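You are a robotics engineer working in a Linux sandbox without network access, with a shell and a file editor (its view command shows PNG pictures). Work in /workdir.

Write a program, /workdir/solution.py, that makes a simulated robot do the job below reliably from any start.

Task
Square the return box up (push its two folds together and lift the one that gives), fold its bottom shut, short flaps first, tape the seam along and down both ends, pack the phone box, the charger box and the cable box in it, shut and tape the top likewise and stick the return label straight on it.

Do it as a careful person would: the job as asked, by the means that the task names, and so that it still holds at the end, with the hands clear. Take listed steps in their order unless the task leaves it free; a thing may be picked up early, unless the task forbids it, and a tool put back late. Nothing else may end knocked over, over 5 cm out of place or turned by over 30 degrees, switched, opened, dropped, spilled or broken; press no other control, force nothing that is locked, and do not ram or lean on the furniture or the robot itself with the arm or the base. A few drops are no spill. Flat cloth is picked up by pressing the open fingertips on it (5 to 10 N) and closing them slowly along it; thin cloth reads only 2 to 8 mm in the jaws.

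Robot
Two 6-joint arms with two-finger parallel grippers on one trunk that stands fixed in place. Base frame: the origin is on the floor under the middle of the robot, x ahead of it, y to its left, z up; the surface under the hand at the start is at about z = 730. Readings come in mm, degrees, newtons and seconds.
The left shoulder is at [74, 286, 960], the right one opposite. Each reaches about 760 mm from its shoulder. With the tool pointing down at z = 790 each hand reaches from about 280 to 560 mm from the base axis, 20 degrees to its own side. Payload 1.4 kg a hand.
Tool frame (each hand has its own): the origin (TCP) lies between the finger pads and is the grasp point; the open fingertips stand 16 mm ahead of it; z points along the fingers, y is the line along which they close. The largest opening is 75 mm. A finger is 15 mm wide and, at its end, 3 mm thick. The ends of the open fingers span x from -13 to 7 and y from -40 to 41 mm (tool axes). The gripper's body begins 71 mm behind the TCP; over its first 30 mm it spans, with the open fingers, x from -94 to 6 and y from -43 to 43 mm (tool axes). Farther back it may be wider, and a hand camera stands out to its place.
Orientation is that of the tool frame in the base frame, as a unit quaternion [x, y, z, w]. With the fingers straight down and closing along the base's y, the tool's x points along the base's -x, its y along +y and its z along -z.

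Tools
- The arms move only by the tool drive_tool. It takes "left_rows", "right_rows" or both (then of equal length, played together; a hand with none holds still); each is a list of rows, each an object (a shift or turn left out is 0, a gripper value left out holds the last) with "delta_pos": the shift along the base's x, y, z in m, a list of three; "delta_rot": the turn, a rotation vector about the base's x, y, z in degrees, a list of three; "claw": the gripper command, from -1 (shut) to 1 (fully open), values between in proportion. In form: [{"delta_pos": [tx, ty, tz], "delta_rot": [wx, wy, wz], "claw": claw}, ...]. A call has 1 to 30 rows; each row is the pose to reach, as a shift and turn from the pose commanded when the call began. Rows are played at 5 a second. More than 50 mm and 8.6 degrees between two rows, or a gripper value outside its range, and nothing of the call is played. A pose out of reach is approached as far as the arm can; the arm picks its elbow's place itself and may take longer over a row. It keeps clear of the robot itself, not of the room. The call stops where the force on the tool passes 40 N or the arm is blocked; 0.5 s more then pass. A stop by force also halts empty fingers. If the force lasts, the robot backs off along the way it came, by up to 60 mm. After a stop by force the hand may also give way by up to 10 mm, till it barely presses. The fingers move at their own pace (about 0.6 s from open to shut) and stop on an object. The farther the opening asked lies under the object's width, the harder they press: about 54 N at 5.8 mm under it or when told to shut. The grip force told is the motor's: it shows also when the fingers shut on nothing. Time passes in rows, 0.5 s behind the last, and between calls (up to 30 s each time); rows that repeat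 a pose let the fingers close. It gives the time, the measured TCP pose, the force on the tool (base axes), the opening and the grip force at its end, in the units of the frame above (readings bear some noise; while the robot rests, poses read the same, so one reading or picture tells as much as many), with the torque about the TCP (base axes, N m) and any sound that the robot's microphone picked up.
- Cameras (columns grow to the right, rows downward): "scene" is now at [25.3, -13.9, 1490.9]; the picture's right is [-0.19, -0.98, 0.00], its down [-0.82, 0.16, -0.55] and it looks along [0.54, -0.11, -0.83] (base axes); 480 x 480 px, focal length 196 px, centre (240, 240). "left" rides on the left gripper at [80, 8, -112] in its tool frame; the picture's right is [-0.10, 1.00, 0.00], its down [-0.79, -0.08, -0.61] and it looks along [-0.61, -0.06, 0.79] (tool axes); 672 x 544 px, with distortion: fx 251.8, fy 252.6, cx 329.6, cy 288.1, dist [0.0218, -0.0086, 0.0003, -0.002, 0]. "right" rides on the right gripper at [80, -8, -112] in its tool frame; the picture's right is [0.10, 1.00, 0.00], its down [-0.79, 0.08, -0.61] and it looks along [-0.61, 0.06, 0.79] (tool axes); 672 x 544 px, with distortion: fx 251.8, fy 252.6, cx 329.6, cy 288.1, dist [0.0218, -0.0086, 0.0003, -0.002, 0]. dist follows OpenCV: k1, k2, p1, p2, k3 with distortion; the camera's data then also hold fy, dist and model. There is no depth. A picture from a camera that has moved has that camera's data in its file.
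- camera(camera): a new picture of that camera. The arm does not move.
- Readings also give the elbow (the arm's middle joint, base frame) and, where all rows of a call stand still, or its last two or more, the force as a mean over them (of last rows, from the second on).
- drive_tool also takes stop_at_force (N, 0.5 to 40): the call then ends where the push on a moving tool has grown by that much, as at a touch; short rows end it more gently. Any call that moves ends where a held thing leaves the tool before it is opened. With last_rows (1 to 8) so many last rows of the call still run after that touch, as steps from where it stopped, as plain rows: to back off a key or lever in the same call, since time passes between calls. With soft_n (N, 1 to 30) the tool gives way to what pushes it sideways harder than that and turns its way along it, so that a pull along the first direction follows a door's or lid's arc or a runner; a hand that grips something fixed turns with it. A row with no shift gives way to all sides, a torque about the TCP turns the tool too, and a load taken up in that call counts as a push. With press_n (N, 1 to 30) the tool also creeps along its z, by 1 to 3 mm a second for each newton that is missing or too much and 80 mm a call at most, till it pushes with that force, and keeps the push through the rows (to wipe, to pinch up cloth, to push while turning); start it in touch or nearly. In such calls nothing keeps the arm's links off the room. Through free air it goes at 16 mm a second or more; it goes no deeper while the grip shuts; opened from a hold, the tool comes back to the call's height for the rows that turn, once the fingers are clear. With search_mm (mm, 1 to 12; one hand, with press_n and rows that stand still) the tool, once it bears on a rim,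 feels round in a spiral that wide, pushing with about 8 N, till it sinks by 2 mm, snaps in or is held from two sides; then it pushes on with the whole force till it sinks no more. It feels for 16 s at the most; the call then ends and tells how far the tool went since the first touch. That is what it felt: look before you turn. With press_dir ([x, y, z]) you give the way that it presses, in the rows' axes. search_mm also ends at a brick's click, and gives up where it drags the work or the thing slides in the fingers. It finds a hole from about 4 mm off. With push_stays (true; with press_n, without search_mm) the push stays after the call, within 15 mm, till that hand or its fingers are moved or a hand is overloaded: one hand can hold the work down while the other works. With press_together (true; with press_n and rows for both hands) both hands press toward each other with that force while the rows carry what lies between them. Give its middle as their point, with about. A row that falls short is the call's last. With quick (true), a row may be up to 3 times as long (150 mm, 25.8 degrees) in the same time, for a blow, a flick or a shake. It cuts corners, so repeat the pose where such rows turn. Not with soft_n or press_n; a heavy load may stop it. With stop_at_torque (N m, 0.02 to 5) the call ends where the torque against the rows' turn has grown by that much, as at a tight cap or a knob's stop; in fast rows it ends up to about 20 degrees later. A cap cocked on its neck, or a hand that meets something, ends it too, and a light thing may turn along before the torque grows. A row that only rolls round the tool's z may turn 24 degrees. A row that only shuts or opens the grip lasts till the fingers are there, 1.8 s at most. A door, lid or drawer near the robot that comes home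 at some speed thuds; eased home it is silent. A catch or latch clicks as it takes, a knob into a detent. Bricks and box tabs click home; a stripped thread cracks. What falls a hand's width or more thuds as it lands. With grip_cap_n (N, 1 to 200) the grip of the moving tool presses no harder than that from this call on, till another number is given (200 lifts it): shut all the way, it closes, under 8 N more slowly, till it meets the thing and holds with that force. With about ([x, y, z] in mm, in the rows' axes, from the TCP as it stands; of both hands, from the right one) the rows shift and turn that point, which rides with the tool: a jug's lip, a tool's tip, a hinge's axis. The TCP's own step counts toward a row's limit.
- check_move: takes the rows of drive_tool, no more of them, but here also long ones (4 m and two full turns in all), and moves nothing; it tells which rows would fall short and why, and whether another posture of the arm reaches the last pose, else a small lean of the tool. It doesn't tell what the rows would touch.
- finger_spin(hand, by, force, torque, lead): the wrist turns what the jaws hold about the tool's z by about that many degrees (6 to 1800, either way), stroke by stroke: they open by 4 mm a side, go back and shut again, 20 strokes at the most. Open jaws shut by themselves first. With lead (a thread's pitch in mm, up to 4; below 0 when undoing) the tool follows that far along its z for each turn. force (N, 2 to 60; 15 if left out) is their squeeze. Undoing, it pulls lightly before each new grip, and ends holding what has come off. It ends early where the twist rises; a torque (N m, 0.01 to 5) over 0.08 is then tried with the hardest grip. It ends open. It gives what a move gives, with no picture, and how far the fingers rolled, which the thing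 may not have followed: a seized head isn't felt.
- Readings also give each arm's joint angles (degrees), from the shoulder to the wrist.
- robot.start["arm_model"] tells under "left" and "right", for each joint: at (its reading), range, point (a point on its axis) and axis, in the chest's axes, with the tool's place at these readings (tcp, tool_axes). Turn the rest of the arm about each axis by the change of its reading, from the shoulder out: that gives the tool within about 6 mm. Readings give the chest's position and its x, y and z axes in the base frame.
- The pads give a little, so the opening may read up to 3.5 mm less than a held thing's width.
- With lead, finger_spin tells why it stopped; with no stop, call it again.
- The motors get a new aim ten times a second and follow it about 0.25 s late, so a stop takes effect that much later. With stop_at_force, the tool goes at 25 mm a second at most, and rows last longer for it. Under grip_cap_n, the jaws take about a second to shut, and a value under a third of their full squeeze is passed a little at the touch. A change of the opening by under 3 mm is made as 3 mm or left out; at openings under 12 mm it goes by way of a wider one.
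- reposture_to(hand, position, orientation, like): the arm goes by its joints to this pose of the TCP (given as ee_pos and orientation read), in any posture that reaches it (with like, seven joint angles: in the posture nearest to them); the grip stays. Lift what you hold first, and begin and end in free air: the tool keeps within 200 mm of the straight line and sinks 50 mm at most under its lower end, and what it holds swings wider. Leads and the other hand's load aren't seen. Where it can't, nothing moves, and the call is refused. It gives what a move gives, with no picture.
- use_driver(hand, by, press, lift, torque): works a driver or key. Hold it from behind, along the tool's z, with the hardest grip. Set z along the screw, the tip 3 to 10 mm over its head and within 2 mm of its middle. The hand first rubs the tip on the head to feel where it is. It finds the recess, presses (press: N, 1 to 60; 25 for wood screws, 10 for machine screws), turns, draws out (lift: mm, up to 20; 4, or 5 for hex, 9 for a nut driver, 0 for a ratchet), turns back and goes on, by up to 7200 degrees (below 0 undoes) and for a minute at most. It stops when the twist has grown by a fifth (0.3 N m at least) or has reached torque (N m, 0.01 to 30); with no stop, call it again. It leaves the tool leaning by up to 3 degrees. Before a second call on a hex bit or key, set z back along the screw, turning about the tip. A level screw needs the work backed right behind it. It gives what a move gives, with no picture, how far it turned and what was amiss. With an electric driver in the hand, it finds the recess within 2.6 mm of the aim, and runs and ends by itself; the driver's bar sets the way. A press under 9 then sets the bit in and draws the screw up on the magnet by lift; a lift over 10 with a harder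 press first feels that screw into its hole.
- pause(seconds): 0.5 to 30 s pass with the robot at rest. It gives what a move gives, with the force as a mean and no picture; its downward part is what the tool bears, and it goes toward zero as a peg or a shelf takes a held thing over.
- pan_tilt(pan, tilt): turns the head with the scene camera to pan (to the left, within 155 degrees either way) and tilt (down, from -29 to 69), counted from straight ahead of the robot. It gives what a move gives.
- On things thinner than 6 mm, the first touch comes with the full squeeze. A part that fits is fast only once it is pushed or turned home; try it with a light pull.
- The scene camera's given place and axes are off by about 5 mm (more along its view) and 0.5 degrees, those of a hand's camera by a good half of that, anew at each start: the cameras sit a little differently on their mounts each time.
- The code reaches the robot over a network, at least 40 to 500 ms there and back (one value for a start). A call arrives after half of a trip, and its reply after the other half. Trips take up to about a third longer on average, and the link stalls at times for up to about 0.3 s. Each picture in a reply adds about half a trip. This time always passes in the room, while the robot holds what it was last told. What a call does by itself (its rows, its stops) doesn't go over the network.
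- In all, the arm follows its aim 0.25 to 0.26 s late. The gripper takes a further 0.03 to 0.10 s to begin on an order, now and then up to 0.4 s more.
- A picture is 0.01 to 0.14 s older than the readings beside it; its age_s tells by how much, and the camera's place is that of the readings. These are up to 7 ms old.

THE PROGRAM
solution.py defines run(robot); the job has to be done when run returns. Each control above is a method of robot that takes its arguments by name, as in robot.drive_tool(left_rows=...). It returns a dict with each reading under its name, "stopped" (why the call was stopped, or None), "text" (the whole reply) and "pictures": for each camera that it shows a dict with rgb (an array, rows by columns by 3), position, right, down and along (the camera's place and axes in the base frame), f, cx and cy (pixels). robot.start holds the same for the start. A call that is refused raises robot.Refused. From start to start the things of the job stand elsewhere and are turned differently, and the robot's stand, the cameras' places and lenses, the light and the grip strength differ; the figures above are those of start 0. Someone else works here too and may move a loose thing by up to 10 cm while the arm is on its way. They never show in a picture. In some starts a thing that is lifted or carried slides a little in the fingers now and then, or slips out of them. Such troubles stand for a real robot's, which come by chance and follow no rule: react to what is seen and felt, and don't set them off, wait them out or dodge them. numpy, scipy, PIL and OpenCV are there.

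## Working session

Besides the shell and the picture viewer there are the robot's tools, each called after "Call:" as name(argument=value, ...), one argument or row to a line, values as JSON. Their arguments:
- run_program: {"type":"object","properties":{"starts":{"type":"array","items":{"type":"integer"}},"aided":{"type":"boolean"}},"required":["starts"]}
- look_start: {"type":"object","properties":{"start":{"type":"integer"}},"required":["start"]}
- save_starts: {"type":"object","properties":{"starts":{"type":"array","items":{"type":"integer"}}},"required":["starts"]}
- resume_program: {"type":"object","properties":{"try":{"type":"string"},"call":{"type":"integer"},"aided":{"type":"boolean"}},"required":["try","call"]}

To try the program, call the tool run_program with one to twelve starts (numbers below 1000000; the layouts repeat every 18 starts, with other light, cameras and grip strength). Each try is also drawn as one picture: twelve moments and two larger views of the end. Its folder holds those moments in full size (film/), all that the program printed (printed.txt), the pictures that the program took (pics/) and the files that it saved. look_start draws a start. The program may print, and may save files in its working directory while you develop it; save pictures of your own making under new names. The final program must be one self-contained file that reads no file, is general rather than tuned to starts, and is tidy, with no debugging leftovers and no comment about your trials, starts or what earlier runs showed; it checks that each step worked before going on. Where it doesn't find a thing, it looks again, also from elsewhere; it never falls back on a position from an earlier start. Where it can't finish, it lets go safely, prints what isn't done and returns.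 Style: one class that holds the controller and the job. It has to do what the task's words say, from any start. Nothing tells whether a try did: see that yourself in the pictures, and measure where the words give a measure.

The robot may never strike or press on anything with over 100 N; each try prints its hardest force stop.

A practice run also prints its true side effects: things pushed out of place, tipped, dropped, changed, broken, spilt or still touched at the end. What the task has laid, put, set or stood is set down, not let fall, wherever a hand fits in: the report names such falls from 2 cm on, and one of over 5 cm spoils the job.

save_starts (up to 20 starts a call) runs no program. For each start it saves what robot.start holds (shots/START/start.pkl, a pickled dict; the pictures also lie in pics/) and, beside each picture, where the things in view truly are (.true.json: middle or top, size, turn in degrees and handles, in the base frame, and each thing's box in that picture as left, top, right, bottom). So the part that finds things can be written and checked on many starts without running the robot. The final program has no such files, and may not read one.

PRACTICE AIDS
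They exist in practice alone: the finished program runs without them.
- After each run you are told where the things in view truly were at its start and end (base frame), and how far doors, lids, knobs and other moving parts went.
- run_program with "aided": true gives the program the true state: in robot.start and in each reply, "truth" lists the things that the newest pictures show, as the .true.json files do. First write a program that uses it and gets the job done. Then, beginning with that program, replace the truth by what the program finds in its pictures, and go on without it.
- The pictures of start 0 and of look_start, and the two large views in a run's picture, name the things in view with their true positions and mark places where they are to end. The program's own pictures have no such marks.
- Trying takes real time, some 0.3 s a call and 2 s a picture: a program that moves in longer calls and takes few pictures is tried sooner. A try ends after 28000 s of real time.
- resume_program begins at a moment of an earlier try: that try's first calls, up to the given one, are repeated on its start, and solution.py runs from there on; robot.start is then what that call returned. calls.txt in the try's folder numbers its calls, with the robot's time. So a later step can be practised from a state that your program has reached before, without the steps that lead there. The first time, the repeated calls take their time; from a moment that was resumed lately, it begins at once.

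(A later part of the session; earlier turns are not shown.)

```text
@ crease0 189 @ seal0 258 @ lay_down0 323 @ stand_up1 340 @ phone0 358    inbox phone [0.05000000074505806 -0.05999999865889549] [98, 118, 120, 122] l[-1 -2 -4] w66.0 r[0 1 1] w25.5
@ charger0 379    inbox charger [-0.3199999928474426 0.25] [2, 4, 7, 11] l[-1 0 -2] w58.1 r[0 1 1] w25.5
TROUBLE 401 RuntimeError('the charger is not to be seen in the box') ['pack:1687']
   inbox charger [-0.3199999928474426 0.25] [3, 5, 6, 9] l[0 1 2] w75.1 r[0 0 -1] w47.6
   review charger 0.40 0 361 21 -207; 0.60 0 387 28 -207; 0.60 0 387 28 -27; 0.41 1 383 32 -221; 0.41 1 383 32 -41; 0.61 2 380 27 -216; 0.61 2 380 27 -36; l[0 4 1] w75.1 r[1 -1 -2] w47.6
   review 0.90 s 90 -2 1 -1 -1; 0.87 s 90 -2 1 -1 -1; l[-1 -2 0] w75.1 r[1 3 2] w47.6
@ charger1 419 TROUBLE 419 RuntimeError('no hand can slide the charger') ['clear_table:1224', 'topple:1215', 'stroke:1098', 'plan_slide:1150']
   inbox charger [-0.3199999928474426 0.25] [2, 11, 22, 36] l[0 0 -2] w75.1 r[-1 -2 0] w69.7
   review 0.88 s 90 -2 1 -1 0; 0.85 s 90 -2 1 -1 -1; l[-1 0 0] w75.1 r[0 1 2] w69.7
@ cable0 437    inbox cable [0.3199999928474426 -0.3499999940395355] [79, 116, 168, 207] l[-1 1 -3] w54.1 r[1 1 2] w69.7
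@ crease1 458 @ seal1 544 @ peel_label0 609 @ lay_label0 627 @ press_label0 641 @ put_gun_back0 657 The box is folded, packed, taped and labelled.
end 673 t1485 cpu 65 pics 149 16:46:39 17:22:43

start 1011: the program ran to its end; ended at 1290 s after 662 calls; force stops 0; side effects: none; picture: runs/124_start1011/film.png
truly, at the start (base frame, mm): phone box middle [564.0, 112.0, 745.0], turned -26.0 degrees; return box inside top [482.0, -200.0, 803.0], turned -119.0 degrees; charger box middle [406.0, -47.0, 747.0], turned -159.0 degrees; cable box middle [563.0, -55.0, 743.0], turned -8.0 degrees; return label middle [701.0, -34.0, 805.0], turned -94.0 degrees; return box back bottom flap middle [379.0, -303.0, 741.0], turned to 0.0 degrees (shut 90.0, open 0.0); return box front bottom flap middle [445.0, -180.0, 732.0], turned to 0.0 degrees (shut 90.0, open 0.0); return box left bottom flap middle [461.0, -160.0, 738.0], turned to 0.0 degrees (shut 90.0, open 0.0); return box right bottom flap middle [370.0, -327.0, 734.0], turned to -0.0 degrees (shut 90.0, open 0.0); return box back wall middle [450.0, -342.0, 741.0], turned to 178.0 degrees (shut 90.0, open 0.0); return box left wall middle [529.0, -197.0, 738.0], turned to 2.0 degrees (shut 90.0, open 0.0); return box back top flap middle [522.0, -381.0, 741.0], turned to 0.0 degrees (shut 90.0, open 0.0); return box left top flap middle [597.0, -234.0, 738.0], turned to 0.0 degrees (shut 90.0, open 0.0); return box front top flap middle [588.0, -258.0, 732.0], turned to 0.0 degrees (shut 90.0, open 0.0)
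truly, at the end (base frame, mm): return box middle [485.0, -102.0, 777.0], turned -49.0 degrees; return label middle [448.0, -134.0, 825.0], turned -140.0 degrees; red tape gun middle [497.0, -584.0, 759.0], turned -14.0 degrees; return box back top flap middle [404.0, -174.0, 823.0], turned to 89.8 degrees (shut 90.0, open 0.0)
truly, parts that move: return box back bottom flap turns from 90 (shut) to 0 (open) degrees: 0 at the start, -28.5 to 90.3 on the way, 90 at the end; return box front bottom flap turns from 90 (shut) to 0 (open) degrees: 0 at the start, -0.3 to 90.3 on the way, 90 at the end; return box left bottom flap turns from 90 (shut) to 0 (open) degrees: 0 at the start, 0 to 116.9 on the way, 89.7 at the end; return box right bottom flap turns from 90 (shut) to 0 (open) degrees: -0 at the start, -0 to 105 on the way, 89.7 at the end; return box back wall turns from 90 (shut) to 0 (open) degrees: 178 at the start, 45 to 178 on the way, 90.2 at the end; return box left wall turns from 90 (shut) to 0 (open) degrees: 2 at the start, 2 to 135 on the way, 89.8 at the end; return box back top flap turns from 90 (shut) to 0 (open) degrees: 0 at the start, -10.8 to 90.2 on the way, 89.8 at the end; return box left top flap turns from 90 (shut) to 0 (open) degrees: 0 at the start, -1 to 103.3 on the way, 89.7 at the end
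@ survey0 0 @ square_up0 53 @ stand_up0 178 solution.py:1984: RuntimeWarning: Mean of empty slice
  return np.r_[np.nanmean([E(sides[0]) + u / 2, E(sides[2]) + w / 2], 0)[:2], bearing(u), wrap(bearing(w) - bearing(u)), [F(s) for s in sides]]
@ crease0 196 @ seal0 265 @ lay_down0 330 @ stand_up1 347 @ phone0 365    inbox phone [0.029999999329447746 -0.019999999552965164] [122, 124, 127, 129] l[0 -2 -3] w65.7 r[2 0 1] w25.5
@ charger0 386    inbox charger [-0.6100000143051147 0.4000000059604645] [9, 15, 31, 36] l[-1 0 -5] w58.2 r[2 0 1] w25.5
@ cable0 407    inbox cable [0.4399999976158142 -0.75] [3, 6, 11, 22] l[-2 -1 -3] w54.0 r[2 0 1] w25.5
TROUBLE 428 RuntimeError('the cable is not to be seen in the box') ['pack:1687']
   inbox cable [0.4399999976158142 -0.75] [5, 9, 18, 32] l[-1 1 1] w75.0 r[-1 0 0] w47.7
   review 0.95 s 90 -1 0 -2 0; 0.91 s 90 -1 0 -2 1; l[0 -1 2] w75.0 r[0 1 2] w47.7
@ crease1 446 @ seal1 533 @ peel_label0 598 @ lay_label0 616 @ press_label0 630 @ put_gun_back0 646 The box is folded, packed, taped and labelled.
end 662 t1290 cpu 53 pics 143 16:47:06 17:18:46

start 1012: the program ran to its end; ended at 901 s after 411 calls; force stops 0; side effects: none; picture: runs/124_start1012/film.png
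truly, at the start (base frame, mm): return box middle [341.0, -73.0, 732.0], turned -82.0 degrees; phone box middle [506.0, 110.0, 745.0], turned 86.0 degrees; return box inside top [302.0, -79.0, 803.0], turned -82.0 degrees; charger box middle [549.0, -111.0, 747.0], turned -92.0 degrees; cable box middle [376.0, 122.0, 743.0], turned -51.0 degrees; return label middle [632.0, 188.0, 805.0], turned -57.0 degrees; return box left wall middle [337.0, -48.0, 738.0], turned to 2.0 degrees (shut 90.0, open 0.0); return box front bottom flap middle [260.0, -85.0, 732.0], turned to 0.0 degrees (shut 90.0, open 0.0); return box left bottom flap middle [261.0, -59.0, 738.0], turned to 0.0 degrees (shut 90.0, open 0.0); return box back wall middle [361.0, -211.0, 741.0], turned to 178.0 degrees (shut 90.0, open 0.0); return box back bottom flap middle [281.0, -223.0, 741.0], turned to 0.0 degrees (shut 90.0, open 0.0); return box left top flap middle [414.0, -37.0, 738.0], turned to 0.0 degrees (shut 90.0, open 0.0); return box front top flap middle [421.0, -61.0, 732.0], turned to 0.0 degrees (shut 90.0, open 0.0); return box back top flap middle [442.0, -200.0, 741.0], turned to 0.0 degrees (shut 90.0, open 0.0); label feeder middle [654.0, 203.0, 767.0], turned -57.0 degrees; red tape gun middle [473.0, -407.0, 759.0], turned 5.0 degrees
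truly, at the end (base frame, mm): return box middle [370.0, -194.0, 846.0], turned -49.0 degrees; phone box middle [330.0, 238.0, 745.0], turned 180.0 degrees; return box inside top [424.0, -147.0, 886.0], turned -49.0 degrees; charger box middle [465.0, 206.0, 747.0], turned 89.0 degrees; cable box middle [479.0, 296.0, 743.0], turned 0.0 degrees; return label middle [632.0, 188.0, 805.0], turned -57.0 degrees; red tape gun middle [415.0, -595.0, 759.0], turned 67.0 degrees; return box left wall middle [360.0, -73.0, 846.0], turned to 89.9 degrees (shut 90.0, open 0.0); return box left bottom flap middle [384.0, -100.0, 891.0], turned to 85.7 degrees (shut 90.0, open 0.0); label feeder middle [654.0, 203.0, 767.0], turned -57.0 degrees; return box back bottom flap middle [461.0, -115.0, 919.0], turned to 40.9 degrees (shut 90.0, open 0.0); return box back wall middle [478.0, -99.0, 846.0], turned to 90.1 degrees (shut 90.0, open 0.0); return box left top flap middle [360.0, -73.0, 769.0], turned to 0.0 degrees (shut 90.0, open 0.0); return box right top flap middle [488.0, -220.0, 769.0], turned to -0.0 degrees (shut 90.0, open 0.0); return box back top flap middle [478.0, -100.0, 765.0], turned to 0.7 degrees (shut 90.0, open 0.0); return box front bottom flap middle [383.0, -182.0, 923.0], turned to 30.5 degrees (shut 90.0, open 0.0)
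truly, parts that move: return box left wall turns from 90 (shut) to 0 (open) degrees: 2 at the start, 2 to 135 on the way, 89.9 at the end; return box front bottom flap turns from 90 (shut) to 0 (open) degrees: 0 at the start, -0.5 to 68.2 on the way, 30.5 at the end; return box left bottom flap turns from 90 (shut) to 0 (open) degrees: 0 at the start, 0 to 117.1 on the way, 85.7 at the end; return box back wall turns from 90 (shut) to 0 (open) degrees: 178 at the start, 45 to 178 on the way, 90.1 at the end; return box back bottom flap turns from 90 (shut) to 0 (open) degrees: 0 at the start, -28.3 to 75.8 on the way, 40.9 at the end; return box left top flap turns from 90 (shut) to 0 (open) degrees: 0 at the start, 0 to 0 on the way, 0 at the end; return box front top flap turns from 90 (shut) to 0 (open) degrees: 0 at the start, -2.1 to 3.2 on the way, 0.6 at the end; return box back top flap turns from 90 (shut) to 0 (open) degrees: 0 at the start, -5.1 to 2.4 on the way, 0.7 at the end
', 'stopped in row 20 (right hand): the arm was blocked; the commanded pose is now the measured one')]
TROUBLE 324 RuntimeError('stopped in row 20 (right hand): the arm was blocked; the commanded pose is now the measured one') ['take:1029', 'travel:686', 'go:568', 'play:597']
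   review 0.95 s 91 85 83 30 44; 0.92 s 90 85 83 31 44; l[-1 0 0] w73.5 r[1 0 1] w75.0
@ seal3 339   ! 340 drive_tool [('stopped', 'stopped in row 18 (right hand): the arm was blocked; the commanded pose is now the measured one')]
TROUBLE 342 RuntimeError('stopped in row 18 (right hand): the arm was blocked; the commanded pose is now the measured one') ['take:1029', 'travel:686', 'go:568', 'play:597']
   review 0.96 s 91 85 83 30 44; 0.93 s 90 85 83 31 44; l[-1 1 0] w73.5 r[0 0 0] w75.0
@ seal4 357   ! 358 drive_tool [('stopped', 'stopped in row 20 (right hand): the arm was blocked; the commanded pose is now the measured one')]
TROUBLE 360 RuntimeError('stopped in row 20 (right hand): the arm was blocked; the commanded pose is now the measured one') ['take:1029', 'travel:686', 'go:568', 'play:597']
   review 0.95 s 90 85 83 30 43; 0.92 s 90 85 83 30 44; l[-1 1 1] w73.5 r[1 1 1] w75.0
@ seal5 374   ! 375 drive_tool [('stopped', 'stopped in row 20 (right hand): the arm was blocked; the commanded pose is now the measured one')]
TROUBLE 377 RuntimeError('stopped in row 20 (right hand): the arm was blocked; the commanded pose is now the measured one') ['take:1029', 'travel:686', 'go:568', 'play:597']
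   review 0.95 s 90 85 83 30 43; 0.92 s 90 85 83 31 43; l[-1 1 0] w73.5 r[1 0 2] w75.0
@ seal6 391   ! 392 drive_tool [('stopped', 'stopped in row 20 (right hand): the arm was blocked (forearm on something outside); the commanded pose is now the measured one')]
TROUBLE 394 RuntimeError('stopped in row 20 (right hand): the arm was blocked (forearm on something outside); the commanded pose is now the measured one') ['take:1029', 'travel:686', 'go:568', 'play:597']
   review 0.95 s 90 85 83 30 44; 0.92 s 91 85 83 31 43; l[0 1 1] w73.5 r[0 -1 2] w75.0
@ put_gun_back0 408   ! 409 drive_tool [('stopped', 'stopped in row 20 (right hand): the arm was blocked; the commanded pose is now the measured one')]
TROUBLE 411 RuntimeError('stopped in row 20 (right hand): the arm was blocked; the commanded pose is now the measured one') ['take:1029', 'travel:686', 'go:568', 'play:597']
ERR 411 KeyboardInterrupt() [('script', 2055), ('work', 1833), ('attempt', 2034)]
end 411 t901 cpu 73 pics 86 16:47:38 17:06:25

start 1013: the program ran to its end; ended at 1155 s after 567 calls; force stops 0; side effects: none; picture: runs/124_start1013/film.png
truly, at the start (base frame, mm): return box middle [495.0, -261.0, 732.0], turned -72.0 degrees; phone box middle [298.0, -109.0, 745.0], turned 94.0 degrees; return box inside top [457.0, -273.0, 803.0], turned -72.0 degrees; charger box middle [418.0, -69.0, 747.0], turned -60.0 degrees; cable box middle [571.0, -59.0, 743.0], turned -82.0 degrees; return label middle [655.0, -45.0, 805.0], turned -90.0 degrees; return box left bottom flap middle [413.0, -261.0, 738.0], turned to 0.0 degrees (shut 90.0, open 0.0); return box front bottom flap middle [418.0, -286.0, 732.0], turned to 0.0 degrees (shut 90.0, open 0.0); return box left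 wall middle [487.0, -237.0, 738.0], turned to 2.0 degrees (shut 90.0, open 0.0); return box back bottom flap middle [461.0, -419.0, 741.0], turned to 0.0 degrees (shut 90.0, open 0.0); return box back wall middle [538.0, -394.0, 741.0], turned to 178.0 degrees (shut 90.0, open 0.0); return box left top flap middle [561.0, -213.0, 738.0], turned to 0.0 degrees (shut 90.0, open 0.0); return box front top flap middle [572.0, -235.0, 732.0], turned to 0.0 degrees (shut 90.0, open 0.0); return box back top flap middle [616.0, -368.0, 741.0], turned to 0.0 degrees (shut 90.0, open 0.0)
truly, at the end (base frame, mm): return box middle [422.0, -40.0, 778.0], turned -118.0 degrees; phone box middle [358.0, -7.0, 752.0], turned -119.0 degrees; return box inside top [359.0, -6.0, 738.0], turned -118.0 degrees; charger box middle [362.0, 23.0, 784.0], turned 152.0 degrees; cable box middle [554.0, 223.0, 743.0], turned 90.0 degrees; return label middle [655.0, -45.0, 805.0], turned -90.0 degrees; red tape gun middle [535.0, -666.0, 759.0], turned 26.0 degrees
truly, parts that move: return box left bottom flap turns from 90 (shut) to 0 (open) degrees: 0 at the start, 0 to 117 on the way, 89.7 at the end; return box front bottom flap turns from 90 (shut) to 0 (open) degrees: 0 at the start, -1.1 to 90.3 on the way, 90.1 at the end; return box left wall turns from 90 (shut) to 0 (open) degrees: 2 at the start, 2 to 135 on the way, 89.9 at the end; return box back bottom flap turns from 90 (shut) to 0 (open) degrees: 0 at the start, -28.2 to 90.1 on the way, 89.9 at the end; return box back wall turns from 90 (shut) to 0 (open) degrees: 178 at the start, 45 to 178 on the way, 90.1 at the end; return box left top flap turns from 90 (shut) to 0 (open) degrees: 0 at the start, 0 to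 0 on the way, 0 at the end; return box front top flap turns from 90 (shut) to 0 (open) degrees: 0 at the start, -19.7 to 6.5 on the way, -1 at the end; return box back top flap turns from 90 (shut) to 0 (open) degrees: 0 at the start, -1.2 to 1.8 on the way, 0.4 at the end
0 386 27 -28; 0.56 1 383 32 -208; 0.56 1 383 32 -28; 0.51 2 380 27 -209; 0.51 2 380 27 -29; l[0 0 -2] w75.0 r[1 -1 -2] w47.8
   review 0.96 s 90 -3 0 -1 -1; 0.92 s 90 -3 0 -1 -1; l[-1 -1 1] w75.0 r[1 2 2] w47.8
@ charger1 443 TROUBLE 443 RuntimeError('no hand can slide the charger') ['clear_table:1226', 'bring_near:1205', 'stroke:1098', 'plan_slide:1150']
   inbox charger [-0.6000000238418579 0.3700000047683716] [0, 0, 0, 0] l[0 0 -2] w75.0 r[1 -1 0] w69.8
   review 0.96 s 90 -3 0 -1 -1; 0.94 s 90 -3 0 -1 -1; l[-2 0 0] w75.0 r[0 1 3] w69.8
@ charger2 461 TROUBLE 461 RuntimeError('no hand can slide the charger') ['clear_table:1226', 'bring_near:1205', 'stroke:1098', 'plan_slide:1150']
   inbox charger [-0.6000000238418579 0.3700000047683716] [0, 0, 0, 0] l[-1 1 -3] w75.0 r[-1 -1 -1] w74.8
   review 0.98 s 90 -2 0 -1 -1; 0.93 s 90 -2 0 -1 -1; l[-1 0 1] w75.0 r[0 2 3] w74.8
@ charger3 479 TROUBLE 479 RuntimeError('no hand can slide the charger') ['clear_table:1226', 'bring_near:1205', 'stroke:1098', 'plan_slide:1150']
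   inbox charger [-0.6000000238418579 0.3700000047683716] [0, 0, 0, 0] l[-1 1 -3] w75.0 r[-1 0 0] w74.8
   review 0.94 s 90 -2 0 -1 -1; 0.93 s 90 -2 0 -1 -1; l[-1 -1 1] w75.0 r[0 2 2] w74.8
@ charger4 497 TROUBLE 497 RuntimeError('no hand can slide the charger') ['clear_table:1226', 'bring_near:1205', 'stroke:1098', 'plan_slide:1150']
   inbox charger [-0.6000000238418579 0.3700000047683716] [0, 0, 0, 0] l[0 0 -3] w75.0 r[-1 -1 0] w74.8
   review 0.94 s 90 -3 0 -1 -1; 0.90 s 90 -2 0 -1 -1; l[-2 -1 0] w75.0 r[0 2 1] w74.8
@ charger5 515 TROUBLE 515 RuntimeError('no hand can slide the charger') ['clear_table:1226', 'bring_near:1205', 'stroke:1098', 'plan_slide:1150']
   inbox charger [-0.6000000238418579 0.3700000047683716] [0, 0, 0, 0] l[1 -1 -4] w75.0 r[-1 0 -1] w74.8
   review 0.93 s 90 -3 0 -1 -1; 0.90 s 90 -3 0 -1 -1; l[0 1 2] w75.0 r[1 1 2] w74.8
@ charger6 533 TROUBLE 533 RuntimeError('no hand can slide the charger') ['clear_table:1226', 'bring_near:1205', 'stroke:1098', 'plan_slide:1150']
   inbox charger [-0.6000000238418579 0.3700000047683716] [0, 0, 0, 0] l[1 0 -3] w75.0 r[0 0 -1] w74.8
   review 0.95 s 90 -3 0 -1 -1; 0.93 s 90 -2 0 -1 -1; l[-1 -2 1] w75.0 r[0 -1 0] w74.8
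@ put_gun_back0 551 Not done: pack the charger box; pack the cable box; fold the top shut; tape the top; take the label; lay the label on the box; press the label on straight. Last trouble: no hand can slide the charger.
end 567 t1155 cpu 90 pics 127 16:46:39 17:14:21

start 1014: the program ran to its end; ended at 1491 s after 735 calls; force stops 0; side effects: none; picture: runs/124_start1014/film.png
truly, at the start (base frame, mm): phone box middle [638.0, 191.0, 745.0], turned -12.0 degrees; return box inside top [376.0, -199.0, 804.0], turned -94.0 degrees; charger box middle [382.0, 44.0, 747.0], turned 104.0 degrees; cable box middle [536.0, -25.0, 743.0], turned -6.0 degrees; return label middle [661.0, 28.0, 805.0], turned -90.0 degrees; return box left bottom flap middle [340.0, -171.0, 738.0], turned to 0.0 degrees (shut 90.0, open 0.0); return box front bottom flap middle [334.0, -196.0, 732.0], turned to 0.0 degrees (shut 90.0, open 0.0); return box back bottom flap middle [325.0, -336.0, 741.0], turned to 0.0 degrees (shut 90.0, open 0.0); return box left wall middle [417.0, -176.0, 738.0], turned to 2.0 degrees (shut 90.0, open 0.0); return box back wall middle [406.0, -341.0, 741.0], turned to 178.0 degrees (shut 90.0, open 0.0); return box left top flap middle [494.0, -181.0, 738.0], turned to 0.0 degrees (shut 90.0, open 0.0); return box front top flap middle [496.0, -206.0, 732.0], turned to 0.0 degrees (shut 90.0, open 0.0); return box back top flap middle [488.0, -346.0, 741.0], turned to 0.0 degrees (shut 90.0, open 0.0); red tape gun middle [536.0, -565.0, 759.0], turned 26.0 degrees
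truly, at the end (base frame, mm): return box middle [486.0, -101.0, 777.0], turned -48.0 degrees; cable box middle [448.0, -175.0, 780.0], turned 42.0 degrees; return label middle [661.0, 28.0, 805.0], turned -90.0 degrees; red tape gun middle [610.0, -673.0, 759.0], turned 32.0 degrees; stock box middle [850.0, -725.0, 755.0], turned -87.0 degrees; return box left wall middle [368.0, -76.0, 777.0], turned to 89.8 degrees (shut 90.0, open 0.0); return box left top flap middle [391.0, -103.0, 822.0], turned to 85.7 degrees (shut 90.0, open 0.0); return box front top flap middle [469.0, -116.0, 850.0], turned to 39.9 degrees (shut 90.0, open 0.0); return box right top flap middle [473.0, -194.0, 822.0], turned to 85.6 degrees (shut 90.0, open 0.0); box leaflet middle [797.0, -280.0, 863.0], turned -90.0 degrees; return box back top flap middle [395.0, -181.0, 851.0], turned to 39.0 degrees (shut 90.0, open 0.0); label feeder middle [687.0, 28.0, 767.0], turned -90.0 degrees; return box back wall middle [379.0, -196.0, 777.0], turned to 90.2 degrees (shut 90.0, open 0.0)
truly, parts that move: return box left bottom flap turns from 90 (shut) to 0 (open) degrees: 0 at the start, 0 to 117.4 on the way, 89.7 at the end; return box front bottom flap turns from 90 (shut) to 0 (open) degrees: 0 at the start, -0.5 to 90.3 on the way, 90 at the end; return box back bottom flap turns from 90 (shut) to 0 (open) degrees: 0 at the start, -29 to 90.3 on the way, 90 at the end; return box left wall turns from 90 (shut) to 0 (open) degrees: 2 at the start, 2 to 135 on the way, 89.8 at the end; return box back wall turns from 90 (shut) to 0 (open) degrees: 178 at the start, 45 to 178 on the way, 90.2 at the end; return box left top flap turns from 90 (shut) to 0 (open) degrees: 0 at the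 start, 0 to 103.3 on the way, 85.7 at the end; return box front top flap turns from 90 (shut) to 0 (open) degrees: 0 at the start, -21.2 to 74.9 on the way, 39.9 at the end; return box back top flap turns from 90 (shut) to 0 (open) degrees: 0 at the start, -11.1 to 74.6 on the way, 39 at the end
[0 -1 -4] w65.9 r[0 0 1] w25.8
@ charger0 388    inbox charger [-0.5 0.4000000059604645] [5, 9, 22, 35] l[-2 -2 -4] w58.1 r[0 0 1] w25.8
@ cable0 409    inbox cable [0.4000000059604645 -0.6100000143051147] [2, 6, 14, 35] l[-1 1 -4] w54.1 r[0 1 1] w25.8
TROUBLE 430 RuntimeError('the cable is not to be seen in the box') ['pack:1687']
   inbox cable [0.4000000059604645 -0.6100000143051147] [4, 13, 24, 45] l[0 0 0] w75.0 r[-2 -1 0] w47.8
   review 0.94 s 90 -2 -1 -1 -1; 0.91 s 90 -2 -1 -1 -1; l[-1 0 0] w75.0 r[-1 1 1] w47.8
@ crease1 448 @ seal1 534 TROUBLE 540 RuntimeError('no free way for the right hand') ['seal:1622', 'tape:1557', 'travel:678', 'route:670']
   review 0.96 s 90 83 84 40 42; 0.93 s 90 83 84 40 42; l[-1 1 1] w51.5 r[0 1 2] w59.8
@ seal2 562 TROUBLE 568 RuntimeError('no free way for the right hand') ['seal:1622', 'tape:1557', 'travel:678', 'route:670']
   review 0.96 s 90 83 83 40 42; 0.93 s 90 84 83 40 42; l[-1 0 2] w73.6 r[0 0 2] w59.8
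@ seal3 590 TROUBLE 596 RuntimeError('no free way for the right hand') ['seal:1622', 'tape:1557', 'travel:678', 'route:670']
   review 0.96 s 90 83 83 40 42; 0.93 s 90 83 83 40 42; l[-1 2 1] w73.6 r[0 2 2] w59.8
@ seal4 618 TROUBLE 624 RuntimeError('no free way for the right hand') ['seal:1622', 'tape:1557', 'travel:678', 'route:670']
   review 0.96 s 90 83 83 40 42; 0.93 s 90 83 83 40 42; l[-1 2 2] w73.6 r[0 1 2] w59.8
@ seal5 645 TROUBLE 651 RuntimeError('no free way for the right hand') ['seal:1622', 'tape:1557', 'travel:678', 'route:670']
   review 0.96 s 90 83 84 40 42; 0.93 s 90 83 84 40 42; l[-1 1 1] w73.6 r[0 0 1] w59.8
@ seal6 672 TROUBLE 678 RuntimeError('no free way for the right hand') ['seal:1622', 'tape:1557', 'travel:678', 'route:670']
   review 0.96 s 90 83 82 40 42; 0.93 s 90 83 83 40 42; l[-1 1 1] w73.6 r[0 0 1] w59.8
@ seal7 699 TROUBLE 705 RuntimeError('no free way for the right hand') ['seal:1622', 'tape:1557', 'travel:678', 'route:670']
   review 0.97 s 90 83 82 40 42; 0.94 s 90 83 83 40 42; l[-1 1 0] w73.6 r[0 1 3] w59.8
@ put_gun_back0 726   ! 733 drive_tool [('stopped', 'stopped in row 14 (right hand): the held thing left the tool; the commanded pose is now the measured one')]
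TROUBLE 735 RuntimeError('stopped in row 14 (right hand): the held thing left the tool; the commanded pose is now the measured one') ['carry:1070', 'travel:686', 'go:568', 'play:597']
ERR 735 KeyboardInterrupt() [('script', 2055), ('work', 1833), ('attempt', 2034)]
end 735 t1491 cpu 123 pics 149 16:47:38 17:22:29

start 1015: the program ran to its end; ended at 1489 s after 736 calls; force stops 0; side effects: none; picture: runs/124_start1015/film.png
truly, at the start (base frame, mm): return box middle [505.0, -211.0, 732.0], turned -106.0 degrees; phone box middle [645.0, 193.0, 745.0], turned 156.0 degrees; return box inside top [467.0, -199.0, 803.0], turned -106.0 degrees; charger box middle [359.0, 53.0, 747.0], turned -37.0 degrees; cable box middle [525.0, 16.0, 743.0], turned -146.0 degrees; return label middle [647.0, 22.0, 805.0], turned -92.0 degrees; return box left bottom flap middle [438.0, -165.0, 738.0], turned to 0.0 degrees (shut 90.0, open 0.0); return box front bottom flap middle [427.0, -188.0, 732.0], turned to 0.0 degrees (shut 90.0, open 0.0); return box back bottom flap middle [388.0, -322.0, 741.0], turned to 0.0 degrees (shut 90.0, open 0.0); return box left wall middle [512.0, -187.0, 738.0], turned to 2.0 degrees (shut 90.0, open 0.0); return box back wall middle [466.0, -345.0, 741.0], turned to 178.0 degrees (shut 90.0, open 0.0); return box left top flap middle [587.0, -209.0, 738.0], turned to 0.0 degrees (shut 90.0, open 0.0); return box front top flap middle [583.0, -234.0, 732.0], turned to 0.0 degrees (shut 90.0, open 0.0); return box back top flap middle [544.0, -368.0, 741.0], turned to 0.0 degrees (shut 90.0, open 0.0); label feeder middle [673.0, 21.0, 767.0], turned -92.0 degrees; box leaflet middle [776.0, -274.0, 863.0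], turned -89.0 degrees
truly, at the end (base frame, mm): return box middle [486.0, -102.0, 777.0], turned -49.0 degrees; return label middle [452.0, -137.0, 825.0], turned -139.0 degrees; red tape gun middle [502.0, -583.0, 759.0], turned -5.0 degrees; return box back top flap middle [405.0, -174.0, 823.0], turned to 90.0 degrees (shut 90.0, open 0.0)
truly, parts that move: return box left bottom flap turns from 90 (shut) to 0 (open) degrees: 0 at the start, 0 to 117.3 on the way, 89.7 at the end; return box front bottom flap turns from 90 (shut) to 0 (open) degrees: 0 at the start, -11.4 to 90.3 on the way, 90 at the end; return box back bottom flap turns from 90 (shut) to 0 (open) degrees: 0 at the start, -28.2 to 90.3 on the way, 90 at the end; return box left wall turns from 90 (shut) to 0 (open) degrees: 2 at the start, 2 to 135 on the way, 89.7 at the end; return box back wall turns from 90 (shut) to 0 (open) degrees: 178 at the start, 45 to 178 on the way, 90.2 at the end; return box left top flap turns from 90 (shut) to 0 (open) degrees: 0 at the start, 0 to 103.3 on the way, 89.7 at the end; return box front top flap turns from 90 (shut) to 0 (open) degrees: 0 at the start, -20.5 to 90.1 on the way, 90 at the end; return box back top flap turns from 90 (shut) to 0 (open) degrees: 0 at the start, -10.5 to 90.3 on the way, 90 at the end
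@ survey0 0 @ square_up0 53 @ stand_up0 182 solution.py:1984: RuntimeWarning: Mean of empty slice
  return np.r_[np.nanmean([E(sides[0]) + u / 2, E(sides[2]) + w / 2], 0)[:2], bearing(u), wrap(bearing(w) - bearing(u)), [F(s) for s in sides]]
@ crease0 200 TROUBLE 240 RuntimeError('the near flap does not fold in') ['crease:1515', 'fold_long:1491']
   review 0.88 s 87 100 102 2 -6; 0.84 s 87 63 58 1 -5; l[-1 2 2] w24.5 r[1 1 3] w74.9
@ crease1 256 @ seal0 321 @ lay_down0 386 @ stand_up1 403 @ phone0 421    inbox phone [0.019999999552965164 0.009999999776482582] [74, 113, 127, 129] l[-1 -1 -4] w65.9 r[0 -1 0] w25.9
@ charger0 442    inbox charger [-0.6100000143051147 0.44999998807907104] [7, 14, 18, 22] l[-1 -1 -5] w58.3 r[0 -1 0] w25.9
@ cable0 463    inbox cable [0.46000000834465027 -0.7900000214576721] [4, 4, 9, 19] l[0 -1 -5] w54.0 r[0 -2 -1] w25.9
TROUBLE 484 RuntimeError('the cable is not to be seen in the box') ['pack:1687']
   inbox cable [0.46000000834465027 -0.7900000214576721] [3, 4, 9, 22] l[0 0 0] w74.9 r[-1 -1 -1] w47.9
   review cable 0.40 0 335 -33 -207; 0.80 0 355 -36 -207; 0.80 0 355 -36 -27; 0.66 1 359 -34 -232; 0.66 1 359 -34 -52; 0.51 2 351 -39 -235; 0.51 2 351 -39 -55; l[1 2 -2] w74.9 r[1 0 -1] w47.9
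   review 0.87 s 90 -3 -1 -1 0; 0.85 s 90 -3 42 -1 -1; l[-1 0 1] w74.9 r[0 1 2] w47.9
@ cable1 502 TROUBLE 502 RuntimeError('no hand can slide the cable') ['clear_table:1226', 'bring_near:1205', 'stroke:1098', 'plan_slide:1150']
   inbox cable [0.46000000834465027 -0.7900000214576721] [5, 11, 28, 48] l[0 0 -1] w74.9 r[-1 -1 0] w69.8
   review 0.85 s 90 -3 0 -2 0; 0.83 s 90 -3 0 -1 0; l[-1 0 1] w74.9 r[0 1 3] w69.8
@ crease2 520 @ seal1 607 @ peel_label0 672 @ lay_label0 690 @ press_label0 704 @ put_gun_back0 720 The box is folded, packed, taped and labelled.
end 736 t1489 cpu 71 pics 157 16:47:40 17:23:14

start 1016: the program ran to its end; ended at 1596 s after 693 calls; force stops 0; side effects: none; picture: runs/124_start1016/film.png
truly, at the start (base frame, mm): phone box middle [513.0, 165.0, 745.0], turned 123.0 degrees; return box inside top [519.0, -217.0, 803.0], turned -109.0 degrees; charger box middle [379.0, -84.0, 747.0], turned 116.0 degrees; cable box middle [503.0, 0.0, 743.0], turned -99.0 degrees; return label middle [650.0, -8.0, 805.0], turned -107.0 degrees; return box front bottom flap middle [480.0, -204.0, 732.0], turned to 0.0 degrees (shut 90.0, open 0.0); return box left bottom flap middle [491.0, -181.0, 738.0], turned to 0.0 degrees (shut 90.0, open 0.0); return box back bottom flap middle [435.0, -336.0, 741.0], turned to 0.0 degrees (shut 90.0, open 0.0); return box right bottom flap middle [430.0, -361.0, 734.0], turned to -0.0 degrees (shut 90.0, open 0.0); return box left wall middle [565.0, -206.0, 738.0], turned to 2.0 degrees (shut 90.0, open 0.0); label feeder middle [674.0, -16.0, 767.0], turned -107.0 degrees; return box back wall middle [512.0, -362.0, 741.0], turned to 178.0 degrees (shut 90.0, open 0.0)
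truly, at the end (base frame, mm): return box middle [486.0, -117.0, 777.0], turned -48.0 degrees; return label middle [453.0, -154.0, 825.0], turned -139.0 degrees; red tape gun middle [531.0, -601.0, 759.0], turned -8.0 degrees; return box back top flap middle [406.0, -189.0, 823.0], turned to 89.8 degrees (shut 90.0, open 0.0); return box back wall middle [379.0, -213.0, 777.0], turned to 90.2 degrees (shut 90.0, open 0.0)
truly, parts that move: return box front bottom flap turns from 90 (shut) to 0 (open) degrees: 0 at the start, -0.7 to 90.3 on the way, 90 at the end; return box left bottom flap turns from 90 (shut) to 0 (open) degrees: 0 at the start, 0 to 116.7 on the way, 89.7 at the end; return box back bottom flap turns from 90 (shut) to 0 (open) degrees: 0 at the start, -28.1 to 90.3 on the way, 90 at the end; return box right bottom flap turns from 90 (shut) to 0 (open) degrees: -0 at the start, -0 to 105.7 on the way, 89.7 at the end; return box left wall turns from 90 (shut) to 0 (open) degrees: 2 at the start, 2 to 135 on the way, 89.8 at the end; return box back wall turns from 90 (shut) to 0 (open) degrees: 178 at the start, 45 to 178 on the way, 90.2 at the end; return box left top flap turns from 90 (shut) to 0 (open) degrees: 0 at the start, -0.2 to 103.3 on the way, 89.7 at the end; return box front top flap turns from 90 (shut) to 0 (open) degrees: 0 at the start, -22.4 to 89.9 on the way, 89.9 at the end
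@ survey0 0 @ square_up0 53 @ stand_up0 177 solution.py:1984: RuntimeWarning: Mean of empty slice
  return np.r_[np.nanmean([E(sides[0]) + u / 2, E(sides[2]) + w / 2], 0)[:2], bearing(u), wrap(bearing(w) - bearing(u)), [F(s) for s in sides]]
@ crease0 195 @ seal0 264 @ lay_down0 329 @ stand_up1 346 @ phone0 364    inbox phone [-0.009999999776482582 -0.009999999776482582] [105, 119, 121, 127] l[-2 -2 -3] w65.9 r[-2 1 1] w25.7
@ charger0 385    inbox charger [-0.5 0.3799999952316284] [4, 9, 19, 34] l[-1 -2 -4] w58.2 r[-2 1 1] w25.7
@ cable0 406    inbox cable [0.38999998569488525 -0.6800000071525574] [2, 6, 18, 28] l[-1 -1 -3] w54.0 r[-2 0 0] w25.7
TROUBLE 427 RuntimeError('the cable is not to be seen in the box') ['pack:1687']
   inbox cable [0.38999998569488525 -0.6800000071525574] [3, 7, 14, 34] l[-1 0 0] w75.0 r[0 -1 -1] w47.8
   review cable 0.40 0 339 -34 -207; 0.65 0 362 -35 -207; 0.65 0 362 -35 -27; 0.56 1 356 -25 -203; 0.56 1 356 -25 -23; 0.66 2 355 -39 -230; 0.66 2 355 -39 -50; l[0 1 -2] w75.0 r[0 -1 -1] w47.8
   review 0.96 s 90 0 -2 0 -2; 0.93 s 90 0 -1 0 -2; l[-2 0 0] w75.0 r[0 0 3] w47.8
@ cable1 445 TROUBLE 445 RuntimeError('no hand can slide the cable') ['clear_table:1224', 'topple:1215', 'stroke:1098', 'plan_slide:1150']
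   inbox cable [0.38999998569488525 -0.6800000071525574] [10, 15, 40, 60] l[0 1 1] w75.0 r[-1 -1 0] w69.8
   review 0.96 s 90 -1 -2 -1 -2; 0.95 s 90 0 -2 -1 -2; l[-1 0 1] w75.0 r[1 1 2] w69.8
@ crease1 463 @ seal1 549 @ peel_label0 614 @ lay_label0 647 @ press_label0 661 @ put_gun_back0 677 The box is folded, packed, taped and labelled.
end 693 t1596 cpu 61 pics 152 16:46:37 17:25:44

start 1017: the program ran to its end; ended at 1180 s after 584 calls; force stops 0; side effects: none; picture: runs/124_start1017/film.png
truly, at the start (base frame, mm): return box middle [480.0, -131.0, 732.0], turned -95.0 degrees; phone box middle [460.0, 148.0, 745.0], turned 1.0 degrees; return box inside top [441.0, -127.0, 803.0], turned -95.0 degrees; charger box middle [629.0, 311.0, 747.0], turned -69.0 degrees; cable box middle [613.0, 15.0, 743.0], turned 1.0 degrees; return label middle [598.0, 151.0, 805.0], turned -104.0 degrees; return box left bottom flap middle [406.0, -99.0, 738.0], turned to 0.0 degrees (shut 90.0, open 0.0); return box front bottom flap middle [399.0, -123.0, 732.0], turned to 0.0 degrees (shut 90.0, open 0.0); return box back bottom flap middle [386.0, -263.0, 741.0], turned to 0.0 degrees (shut 90.0, open 0.0); return box left wall middle [483.0, -106.0, 738.0], turned to 2.0 degrees (shut 90.0, open 0.0); return box back wall middle [467.0, -270.0, 741.0], turned to 178.0 degrees (shut 90.0, open 0.0); return box left top flap middle [560.0, -113.0, 738.0], turned to 0.0 degrees (shut 90.0, open 0.0); return box front top flap middle [561.0, -138.0, 732.0], turned to 0.0 degrees (shut 90.0, open 0.0); return box back top flap middle [548.0, -278.0, 741.0], turned to 0.0 degrees (shut 90.0, open 0.0)
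truly, at the end (base frame, mm): return box middle [412.0, -43.0, 778.0], turned -119.0 degrees; phone box middle [328.0, -46.0, 798.0], turned 61.0 degrees; return box inside top [350.0, -8.0, 738.0], turned -119.0 degrees; charger box middle [357.0, 26.0, 754.0], turned -30.0 degrees; cable box middle [338.0, 297.0, 743.0], turned 0.0 degrees; return label middle [598.0, 151.0, 805.0], turned -103.0 degrees; return box left top flap middle [397.0, 77.0, 855.0], turned to -1.3 degrees (shut 90.0, open 0.0); red tape gun middle [395.0, -543.0, 759.0], turned 48.0 degrees; return box back top flap middle [286.0, 27.0, 859.0], turned to -0.9 degrees (shut 90.0, open 0.0); return box left wall middle [396.0, 76.0, 778.0], turned to 89.9 degrees (shut 90.0, open 0.0); return box front top flap middle [412.0, -43.0, 859.0], turned to 0.8 degrees (shut 90.0, open 0.0); return box back wall middle [287.0, 27.0, 777.0], turned to 90.1 degrees (shut 90.0, open 0.0); return box left bottom flap middle [379.0, 45.0, 736.0], turned to 89.7 degrees (shut 90.0, open 0.0); label feeder middle [623.0, 144.0, 767.0], turned -103.0 degrees; return box right top flap middle [302.0, -94.0, 855.0], turned to -1.6 degrees (shut 90.0, open 0.0); return box front bottom flap middle [381.0, -26.0, 732.0], turned to 90.0 degrees (shut 90.0, open 0.0)
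truly, parts that move: return box left bottom flap turns from 90 (shut) to 0 (open) degrees: 0 at the start, 0 to 117.2 on the way, 89.7 at the end; return box front bottom flap turns from 90 (shut) to 0 (open) degrees: 0 at the start, -0.6 to 90.3 on the way, 90 at the end; return box back bottom flap turns from 90 (shut) to 0 (open) degrees: 0 at the start, -28.3 to 90.3 on the way, 90 at the end; return box left wall turns from 90 (shut) to 0 (open) degrees: 2 at the start, 2 to 135 on the way, 89.9 at the end; return box back wall turns from 90 (shut) to 0 (open) degrees: 178 at the start, 45 to 178 on the way, 90.1 at the end; return box left top flap turns from 90 (shut) to 0 (open) degrees: 0 at the start, -1.5 to 0 on the way, -1.3 at the end; return box front top flap turns from 90 (shut) to 0 (open) degrees: 0 at the start, -21.6 to 7.4 on the way, 0.8 at the end; return box back top flap turns from 90 (shut) to 0 (open) degrees: 0 at the start, -10.7 to 0.8 on the way, -0.9 at the end
 90 -2 1 -2 2; l[-2 0 0] w22.0 r[1 1 2] w47.8
@ phone1 402    inbox phone [-0.019999999552965164 -0.009999999776482582] [64, 89, 96, 98] l[0 -1 -3] w65.8 r[1 1 1] w47.8
@ charger0 423    inbox charger [-0.4399999976158142 0.3499999940395355] [1, 2, 4, 14] l[-2 -1 -3] w58.3 r[1 0 1] w47.8
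TROUBLE 444 RuntimeError('the charger is not to be seen in the box') ['pack:1687']
   inbox charger [-0.4399999976158142 0.3499999940395355] [0, 2, 6, 18] l[-1 0 1] w75.1 r[-1 -1 0] w69.9
   review 0.93 s 90 -3 -1 2 1; 0.89 s 90 -3 0 1 1; l[-1 -1 0] w75.1 r[-1 2 2] w69.9
@ charger1 462 TROUBLE 462 RuntimeError('no hand can slide the charger') ['clear_table:1226', 'bring_near:1205', 'stroke:1098', 'plan_slide:1150']
   inbox charger [-0.4399999976158142 0.3499999940395355] [0, 0, 3, 6] l[0 0 -2] w75.1 r[-1 0 0] w74.8
   review 0.92 s 90 -3 0 1 1; 0.89 s 90 -3 0 1 1; l[-2 0 1] w75.1 r[0 2 3] w74.8
@ charger2 480 TROUBLE 496 RuntimeError('no hand can slide the charger') ['clear_table:1226', 'bring_near:1205', 'stroke:1098', 'plan_slide:1150']
   inbox charger [-0.4399999976158142 0.3499999940395355] [0, 0, 5, 7] l[1 0 -2] w51.6 r[-1 -1 0] w74.8
   review 0.91 s 90 -3 0 0 1; 0.88 s 90 -3 0 0 1; l[-1 0 1] w51.6 r[0 2 2] w74.8
@ charger3 514 TROUBLE 514 RuntimeError('no hand can slide the charger') ['clear_table:1226', 'bring_near:1205', 'stroke:1098', 'plan_slide:1150']
   inbox charger [-0.4399999976158142 0.3499999940395355] [0, 0, 0, 3] l[0 0 -2] w73.7 r[0 -1 0] w74.8
   review 0.90 s 90 -2 -1 0 1; 0.87 s 90 -2 -1 0 1; l[-1 0 1] w73.7 r[1 2 2] w74.8
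@ charger4 532 TROUBLE 548 RuntimeError('no hand can slide the charger') ['clear_table:1226', 'bring_near:1205', 'stroke:1098', 'plan_slide:1150']
   inbox charger [-0.4399999976158142 0.3499999940395355] [0, 0, 2, 6] l[0 0 -2] w51.6 r[-1 -1 1] w74.8
   review 0.93 s 90 -3 0 0 2; 0.91 s 90 -3 0 0 2; l[-1 0 0] w51.6 r[1 1 2] w74.8
@ charger5 566 TROUBLE 566 RuntimeError('no hand can slide the charger') ['clear_table:1226', 'bring_near:1205', 'stroke:1098', 'plan_slide:1150']
   inbox charger [-0.4399999976158142 0.3499999940395355] [0, 0, 0, 1] l[0 0 -3] w73.7 r[-1 -1 -1] w74.8
   review 0.93 s 90 -3 0 0 2; 0.90 s 90 -3 0 0 1; l[-2 0 1] w73.7 r[0 1 3] w74.8
@ charger6 584 TROUBLE 584 RuntimeError('no hand can slide the charger') ['clear_table:1226', 'bring_near:1205', 'stroke:1098', 'plan_slide:1150']
ERR 584 KeyboardInterrupt() [('script', 2055), ('work', 1830), ('attempt', 2034)]
end 584 t1178 cpu 102 pics 137 16:47:06 17:14:39

start 1018: the program ran to its end; ended at 1367 s after 715 calls; force stops 0; side effects: none; picture: runs/124_start1018/film.png
truly, at the start (base frame, mm): phone box middle [496.0, 140.0, 745.0], turned -58.0 degrees; return box inside top [352.0, -255.0, 803.0], turned -122.0 degrees; charger box middle [420.0, -50.0, 747.0], turned -134.0 degrees; cable box middle [717.0, 56.0, 743.0], turned 158.0 degrees; return label middle [626.0, -78.0, 805.0], turned -107.0 degrees; return box back wall middle [311.0, -394.0, 741.0], turned to 178.0 degrees (shut 90.0, open 0.0); return box left wall middle [399.0, -254.0, 738.0], turned to 2.0 degrees (shut 90.0, open 0.0); return box back bottom flap middle [242.0, -351.0, 741.0], turned to 0.0 degrees (shut 90.0, open 0.0); return box left bottom flap middle [333.0, -213.0,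 738.0], turned to 0.0 degrees (shut 90.0, open 0.0); return box front bottom flap middle [317.0, -233.0, 732.0], turned to 0.0 degrees (shut 90.0, open 0.0); return box back top flap middle [380.0, -437.0, 741.0], turned to 0.0 degrees (shut 90.0, open 0.0); return box left top flap middle [465.0, -295.0, 738.0], turned to 0.0 degrees (shut 90.0, open 0.0); return box front top flap middle [455.0, -319.0, 732.0], turned to 0.0 degrees (shut 90.0, open 0.0); label feeder middle [651.0, -86.0, 767.0], turned -107.0 degrees
truly, at the end (base frame, mm): return box middle [486.0, -203.0, 777.0], turned -48.0 degrees; return label middle [453.0, -241.0, 825.0], turned -139.0 degrees; return box back top flap middle [406.0, -275.0, 823.0], turned to 90.2 degrees (shut 90.0, open 0.0); return box right top flap middle [473.0, -296.0, 819.0], turned to 89.9 degrees (shut 90.0, open 0.0); return box back wall middle [379.0, -298.0, 777.0], turned to 90.2 degrees (shut 90.0, open 0.0); return box right wall middle [497.0, -323.0, 777.0], turned to 89.8 degrees (shut 90.0, open 0.0); return box front top flap middle [460.0, -227.0, 823.0], turned to 90.2 degrees (shut 90.0, open 0.0); return box left top flap middle [392.0, -205.0, 819.0], turned to 89.9 degrees (shut 90.0, open 0.0)
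truly, parts that move: return box back wall turns from 90 (shut) to 0 (open) degrees: 178 at the start, 45 to 178 on the way, 90.2 at the end; return box left wall turns from 90 (shut) to 0 (open) degrees: 2 at the start, 2 to 135 on the way, 89.8 at the end; return box back bottom flap turns from 90 (shut) to 0 (open) degrees: 0 at the start, -28.8 to 90.3 on the way, 90 at the end; return box left bottom flap turns from 90 (shut) to 0 (open) degrees: 0 at the start, 0 to 117.2 on the way, 89.7 at the end; return box front bottom flap turns from 90 (shut) to 0 (open) degrees: 0 at the start, -0.6 to 90.3 on the way, 90 at the end; return box back top flap turns from 90 (shut) to 0 (open) degrees: 0 at the start, -10.9 to 90.3 on the way, 90.2 at the end; return box left top flap turns from 90 (shut) to 0 (open) degrees: 0 at the start, 0 to 103.3 on the way, 89.9 at the end; return box front top flap turns from 90 (shut) to 0 (open) degrees: 0 at the start, -21.7 to 90.3 on the way, 90.2 at the end
@ survey0 0 @ square_up0 53 look#21 cable  708 60 -17 | err ? ? ? | exp -152 57 -5 | 0.38 65
  ! 158 drive_tool [('stopped', 'stopped in row 7 (right hand): the held thing left the tool; the commanded pose is now the measured one')]
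TROUBLE 160 RuntimeError('stopped in row 7 (right hand): the held thing left the tool; the commanded pose is now the measured one') ['move_gun:1282', 'carry:1068', 'go:568', 'play:597']
   review gun 0.40 0 445 -578 34; 0.72 0 490 -609 13; 0.28 0 402 -631 177; 0.61 1 509 -573 -46; 0.50 1 553 -613 174; 0.41 2 508 -580 37; 0.55 2 505 -572 149; 0.44 3 503 -576 42; 0.32 3 502 -576 241; l[-2 2 1] w22.0 r[2 3 -1] w22.0
   review 0.92 l 2 0 0 0 0; 0.89 l 2 0 0 0 0; l[-1 1 1] w22.0 r[0 0 2] w22.0
@ square_up1 176 @ stand_up0 231 solution.py:1984: RuntimeWarning: Mean of empty slice
  return np.r_[np.nanmean([E(sides[0]) + u / 2, E(sides[2]) + w / 2], 0)[:2], bearing(u), wrap(bearing(w) - bearing(u)), [F(s) for s in sides]]
@ crease0 249 @ seal0 318 @ lay_down0 383 @ stand_up1 400 @ phone0 418    inbox phone [-0.009999999776482582 -0.03999999910593033] [104, 117, 121, 121] l[-1 0 -6] w65.7 r[-1 -3 1] w25.8
@ charger0 439    inbox charger [-0.5199999809265137 0.3499999940395355] [9, 11, 24, 36] l[-2 -2 -5] w58.1 r[-1 -3 1] w25.8
@ cable0 461    inbox cable [0.3499999940395355 -0.5899999737739563] [3, 11, 23, 35] l[-1 0 -4] w54.0 r[0 -3 1] w25.8
@ crease1 482 @ seal1 568 @ peel_label0 633 @ lay_label0 669 @ press_label0 683 @ put_gun_back0 699 The box is folded, packed, taped and labelled.
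end 715 t1367 cpu 68 pics 156 16:47:10 17:20:50

start 1019: the program ran to its end; ended at 1439 s after 722 calls; force stops 0; side effects: none; picture: runs/124_start1019/film.png
truly, at the start (base frame, mm): return box middle [456.0, -160.0, 732.0], turned -98.0 degrees; phone box middle [369.0, 164.0, 745.0], turned -58.0 degrees; return box inside top [417.0, -155.0, 803.0], turned -98.0 degrees; charger box middle [367.0, 25.0, 747.0], turned -164.0 degrees; cable box middle [557.0, 23.0, 743.0], turned 1.0 degrees; return label middle [681.0, 8.0, 805.0], turned -88.0 degrees; return box left bottom flap middle [383.0, -125.0, 738.0], turned to 0.0 degrees (shut 90.0, open 0.0); return box front bottom flap middle [376.0, -149.0, 732.0], turned to 0.0 degrees (shut 90.0, open 0.0); return box back bottom flap middle [357.0, -288.0, 741.0], turned to 0.0 degrees (shut 90.0, open 0.0); return box left wall middle [460.0, -135.0, 738.0], turned to 2.0 degrees (shut 90.0, open 0.0); return box back wall middle [438.0, -299.0, 741.0], turned to 178.0 degrees (shut 90.0, open 0.0); return box left top flap middle [536.0, -145.0, 738.0], turned to 0.0 degrees (shut 90.0, open 0.0); return box front top flap middle [537.0, -171.0, 732.0], turned to 0.0 degrees (shut 90.0, open 0.0); return box back top flap middle [518.0, -310.0, 741.0], turned to 0.0 degrees (shut 90.0, open 0.0); label feeder middle [707.0, 9.0, 767.0], turned -88.0 degrees
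truly, at the end (base frame, mm): return box middle [489.0, -100.0, 777.0], turned -48.0 degrees; return label middle [453.0, -133.0, 825.0], turned -140.0 degrees; red tape gun middle [501.0, -594.0, 759.0], turned -2.0 degrees; return box back top flap middle [408.0, -171.0, 823.0], turned to 90.0 degrees (shut 90.0, open 0.0)
truly, parts that move: return box left bottom flap turns from 90 (shut) to 0 (open) degrees: 0 at the start, 0 to 116.9 on the way, 89.7 at the end; return box front bottom flap turns from 90 (shut) to 0 (open) degrees: 0 at the start, -0.8 to 90.3 on the way, 90 at the end; return box back bottom flap turns from 90 (shut) to 0 (open) degrees: 0 at the start, -28.2 to 90.3 on the way, 90 at the end; return box left wall turns from 90 (shut) to 0 (open) degrees: 2 at the start, 2 to 135 on the way, 89.8 at the end; return box back wall turns from 90 (shut) to 0 (open) degrees: 178 at the start, 45 to 178 on the way, 90.2 at the end; return box left top flap turns from 90 (shut) to 0 (open) degrees: 0 at the start, 0 to 103.3 on the way, 89.7 at the end; return box front top flap turns from 90 (shut) to 0 (open) degrees: 0 at the start, -19.4 to 90.2 on the way, 90.1 at the end; return box back top flap turns from 90 (shut) to 0 (open) degrees: 0 at the start, -10.9 to 90.3 on the way, 90 at the end
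@ survey0 0 @ square_up0 53 @ stand_up0 181 solution.py:1984: RuntimeWarning: Mean of empty slice
  return np.r_[np.nanmean([E(sides[0]) + u / 2, E(sides[2]) + w / 2], 0)[:2], bearing(u), wrap(bearing(w) - bearing(u)), [F(s) for s in sides]]
@ crease0 199 @ seal0 268 @ lay_down0 333 @ stand_up1 350 @ phone0 368    inbox phone [-0.05000000074505806 0.029999999329447746] [111, 120, 124, 133] l[-2 -3 -4] w66.0 r[1 0 1] w25.8
@ charger0 389 TROUBLE 394 RuntimeError('the fingers missed the charger') ['pack:1675', 'take:1038']
   review charger 0.40 0 466 210 90; 1.00 0 481 305 -93; 1.00 0 481 305 87; 0.85 1 476 306 -96; 0.85 1 476 306 84; 0.53 2 474 294 -60; 0.53 2 474 294 120; l[0 3 0] w22.3 r[-1 0 -1] w47.8
   review 0.96 s 90 0 -1 0 0; 0.94 s 90 0 -1 0 0; l[-1 0 0] w22.3 r[-1 1 3] w47.8
@ charger1 410    inbox charger [-0.550000011920929 0.4099999964237213] [3, 3, 16, 35] l[-3 -2 -5] w58.1 r[-1 1 2] w47.8
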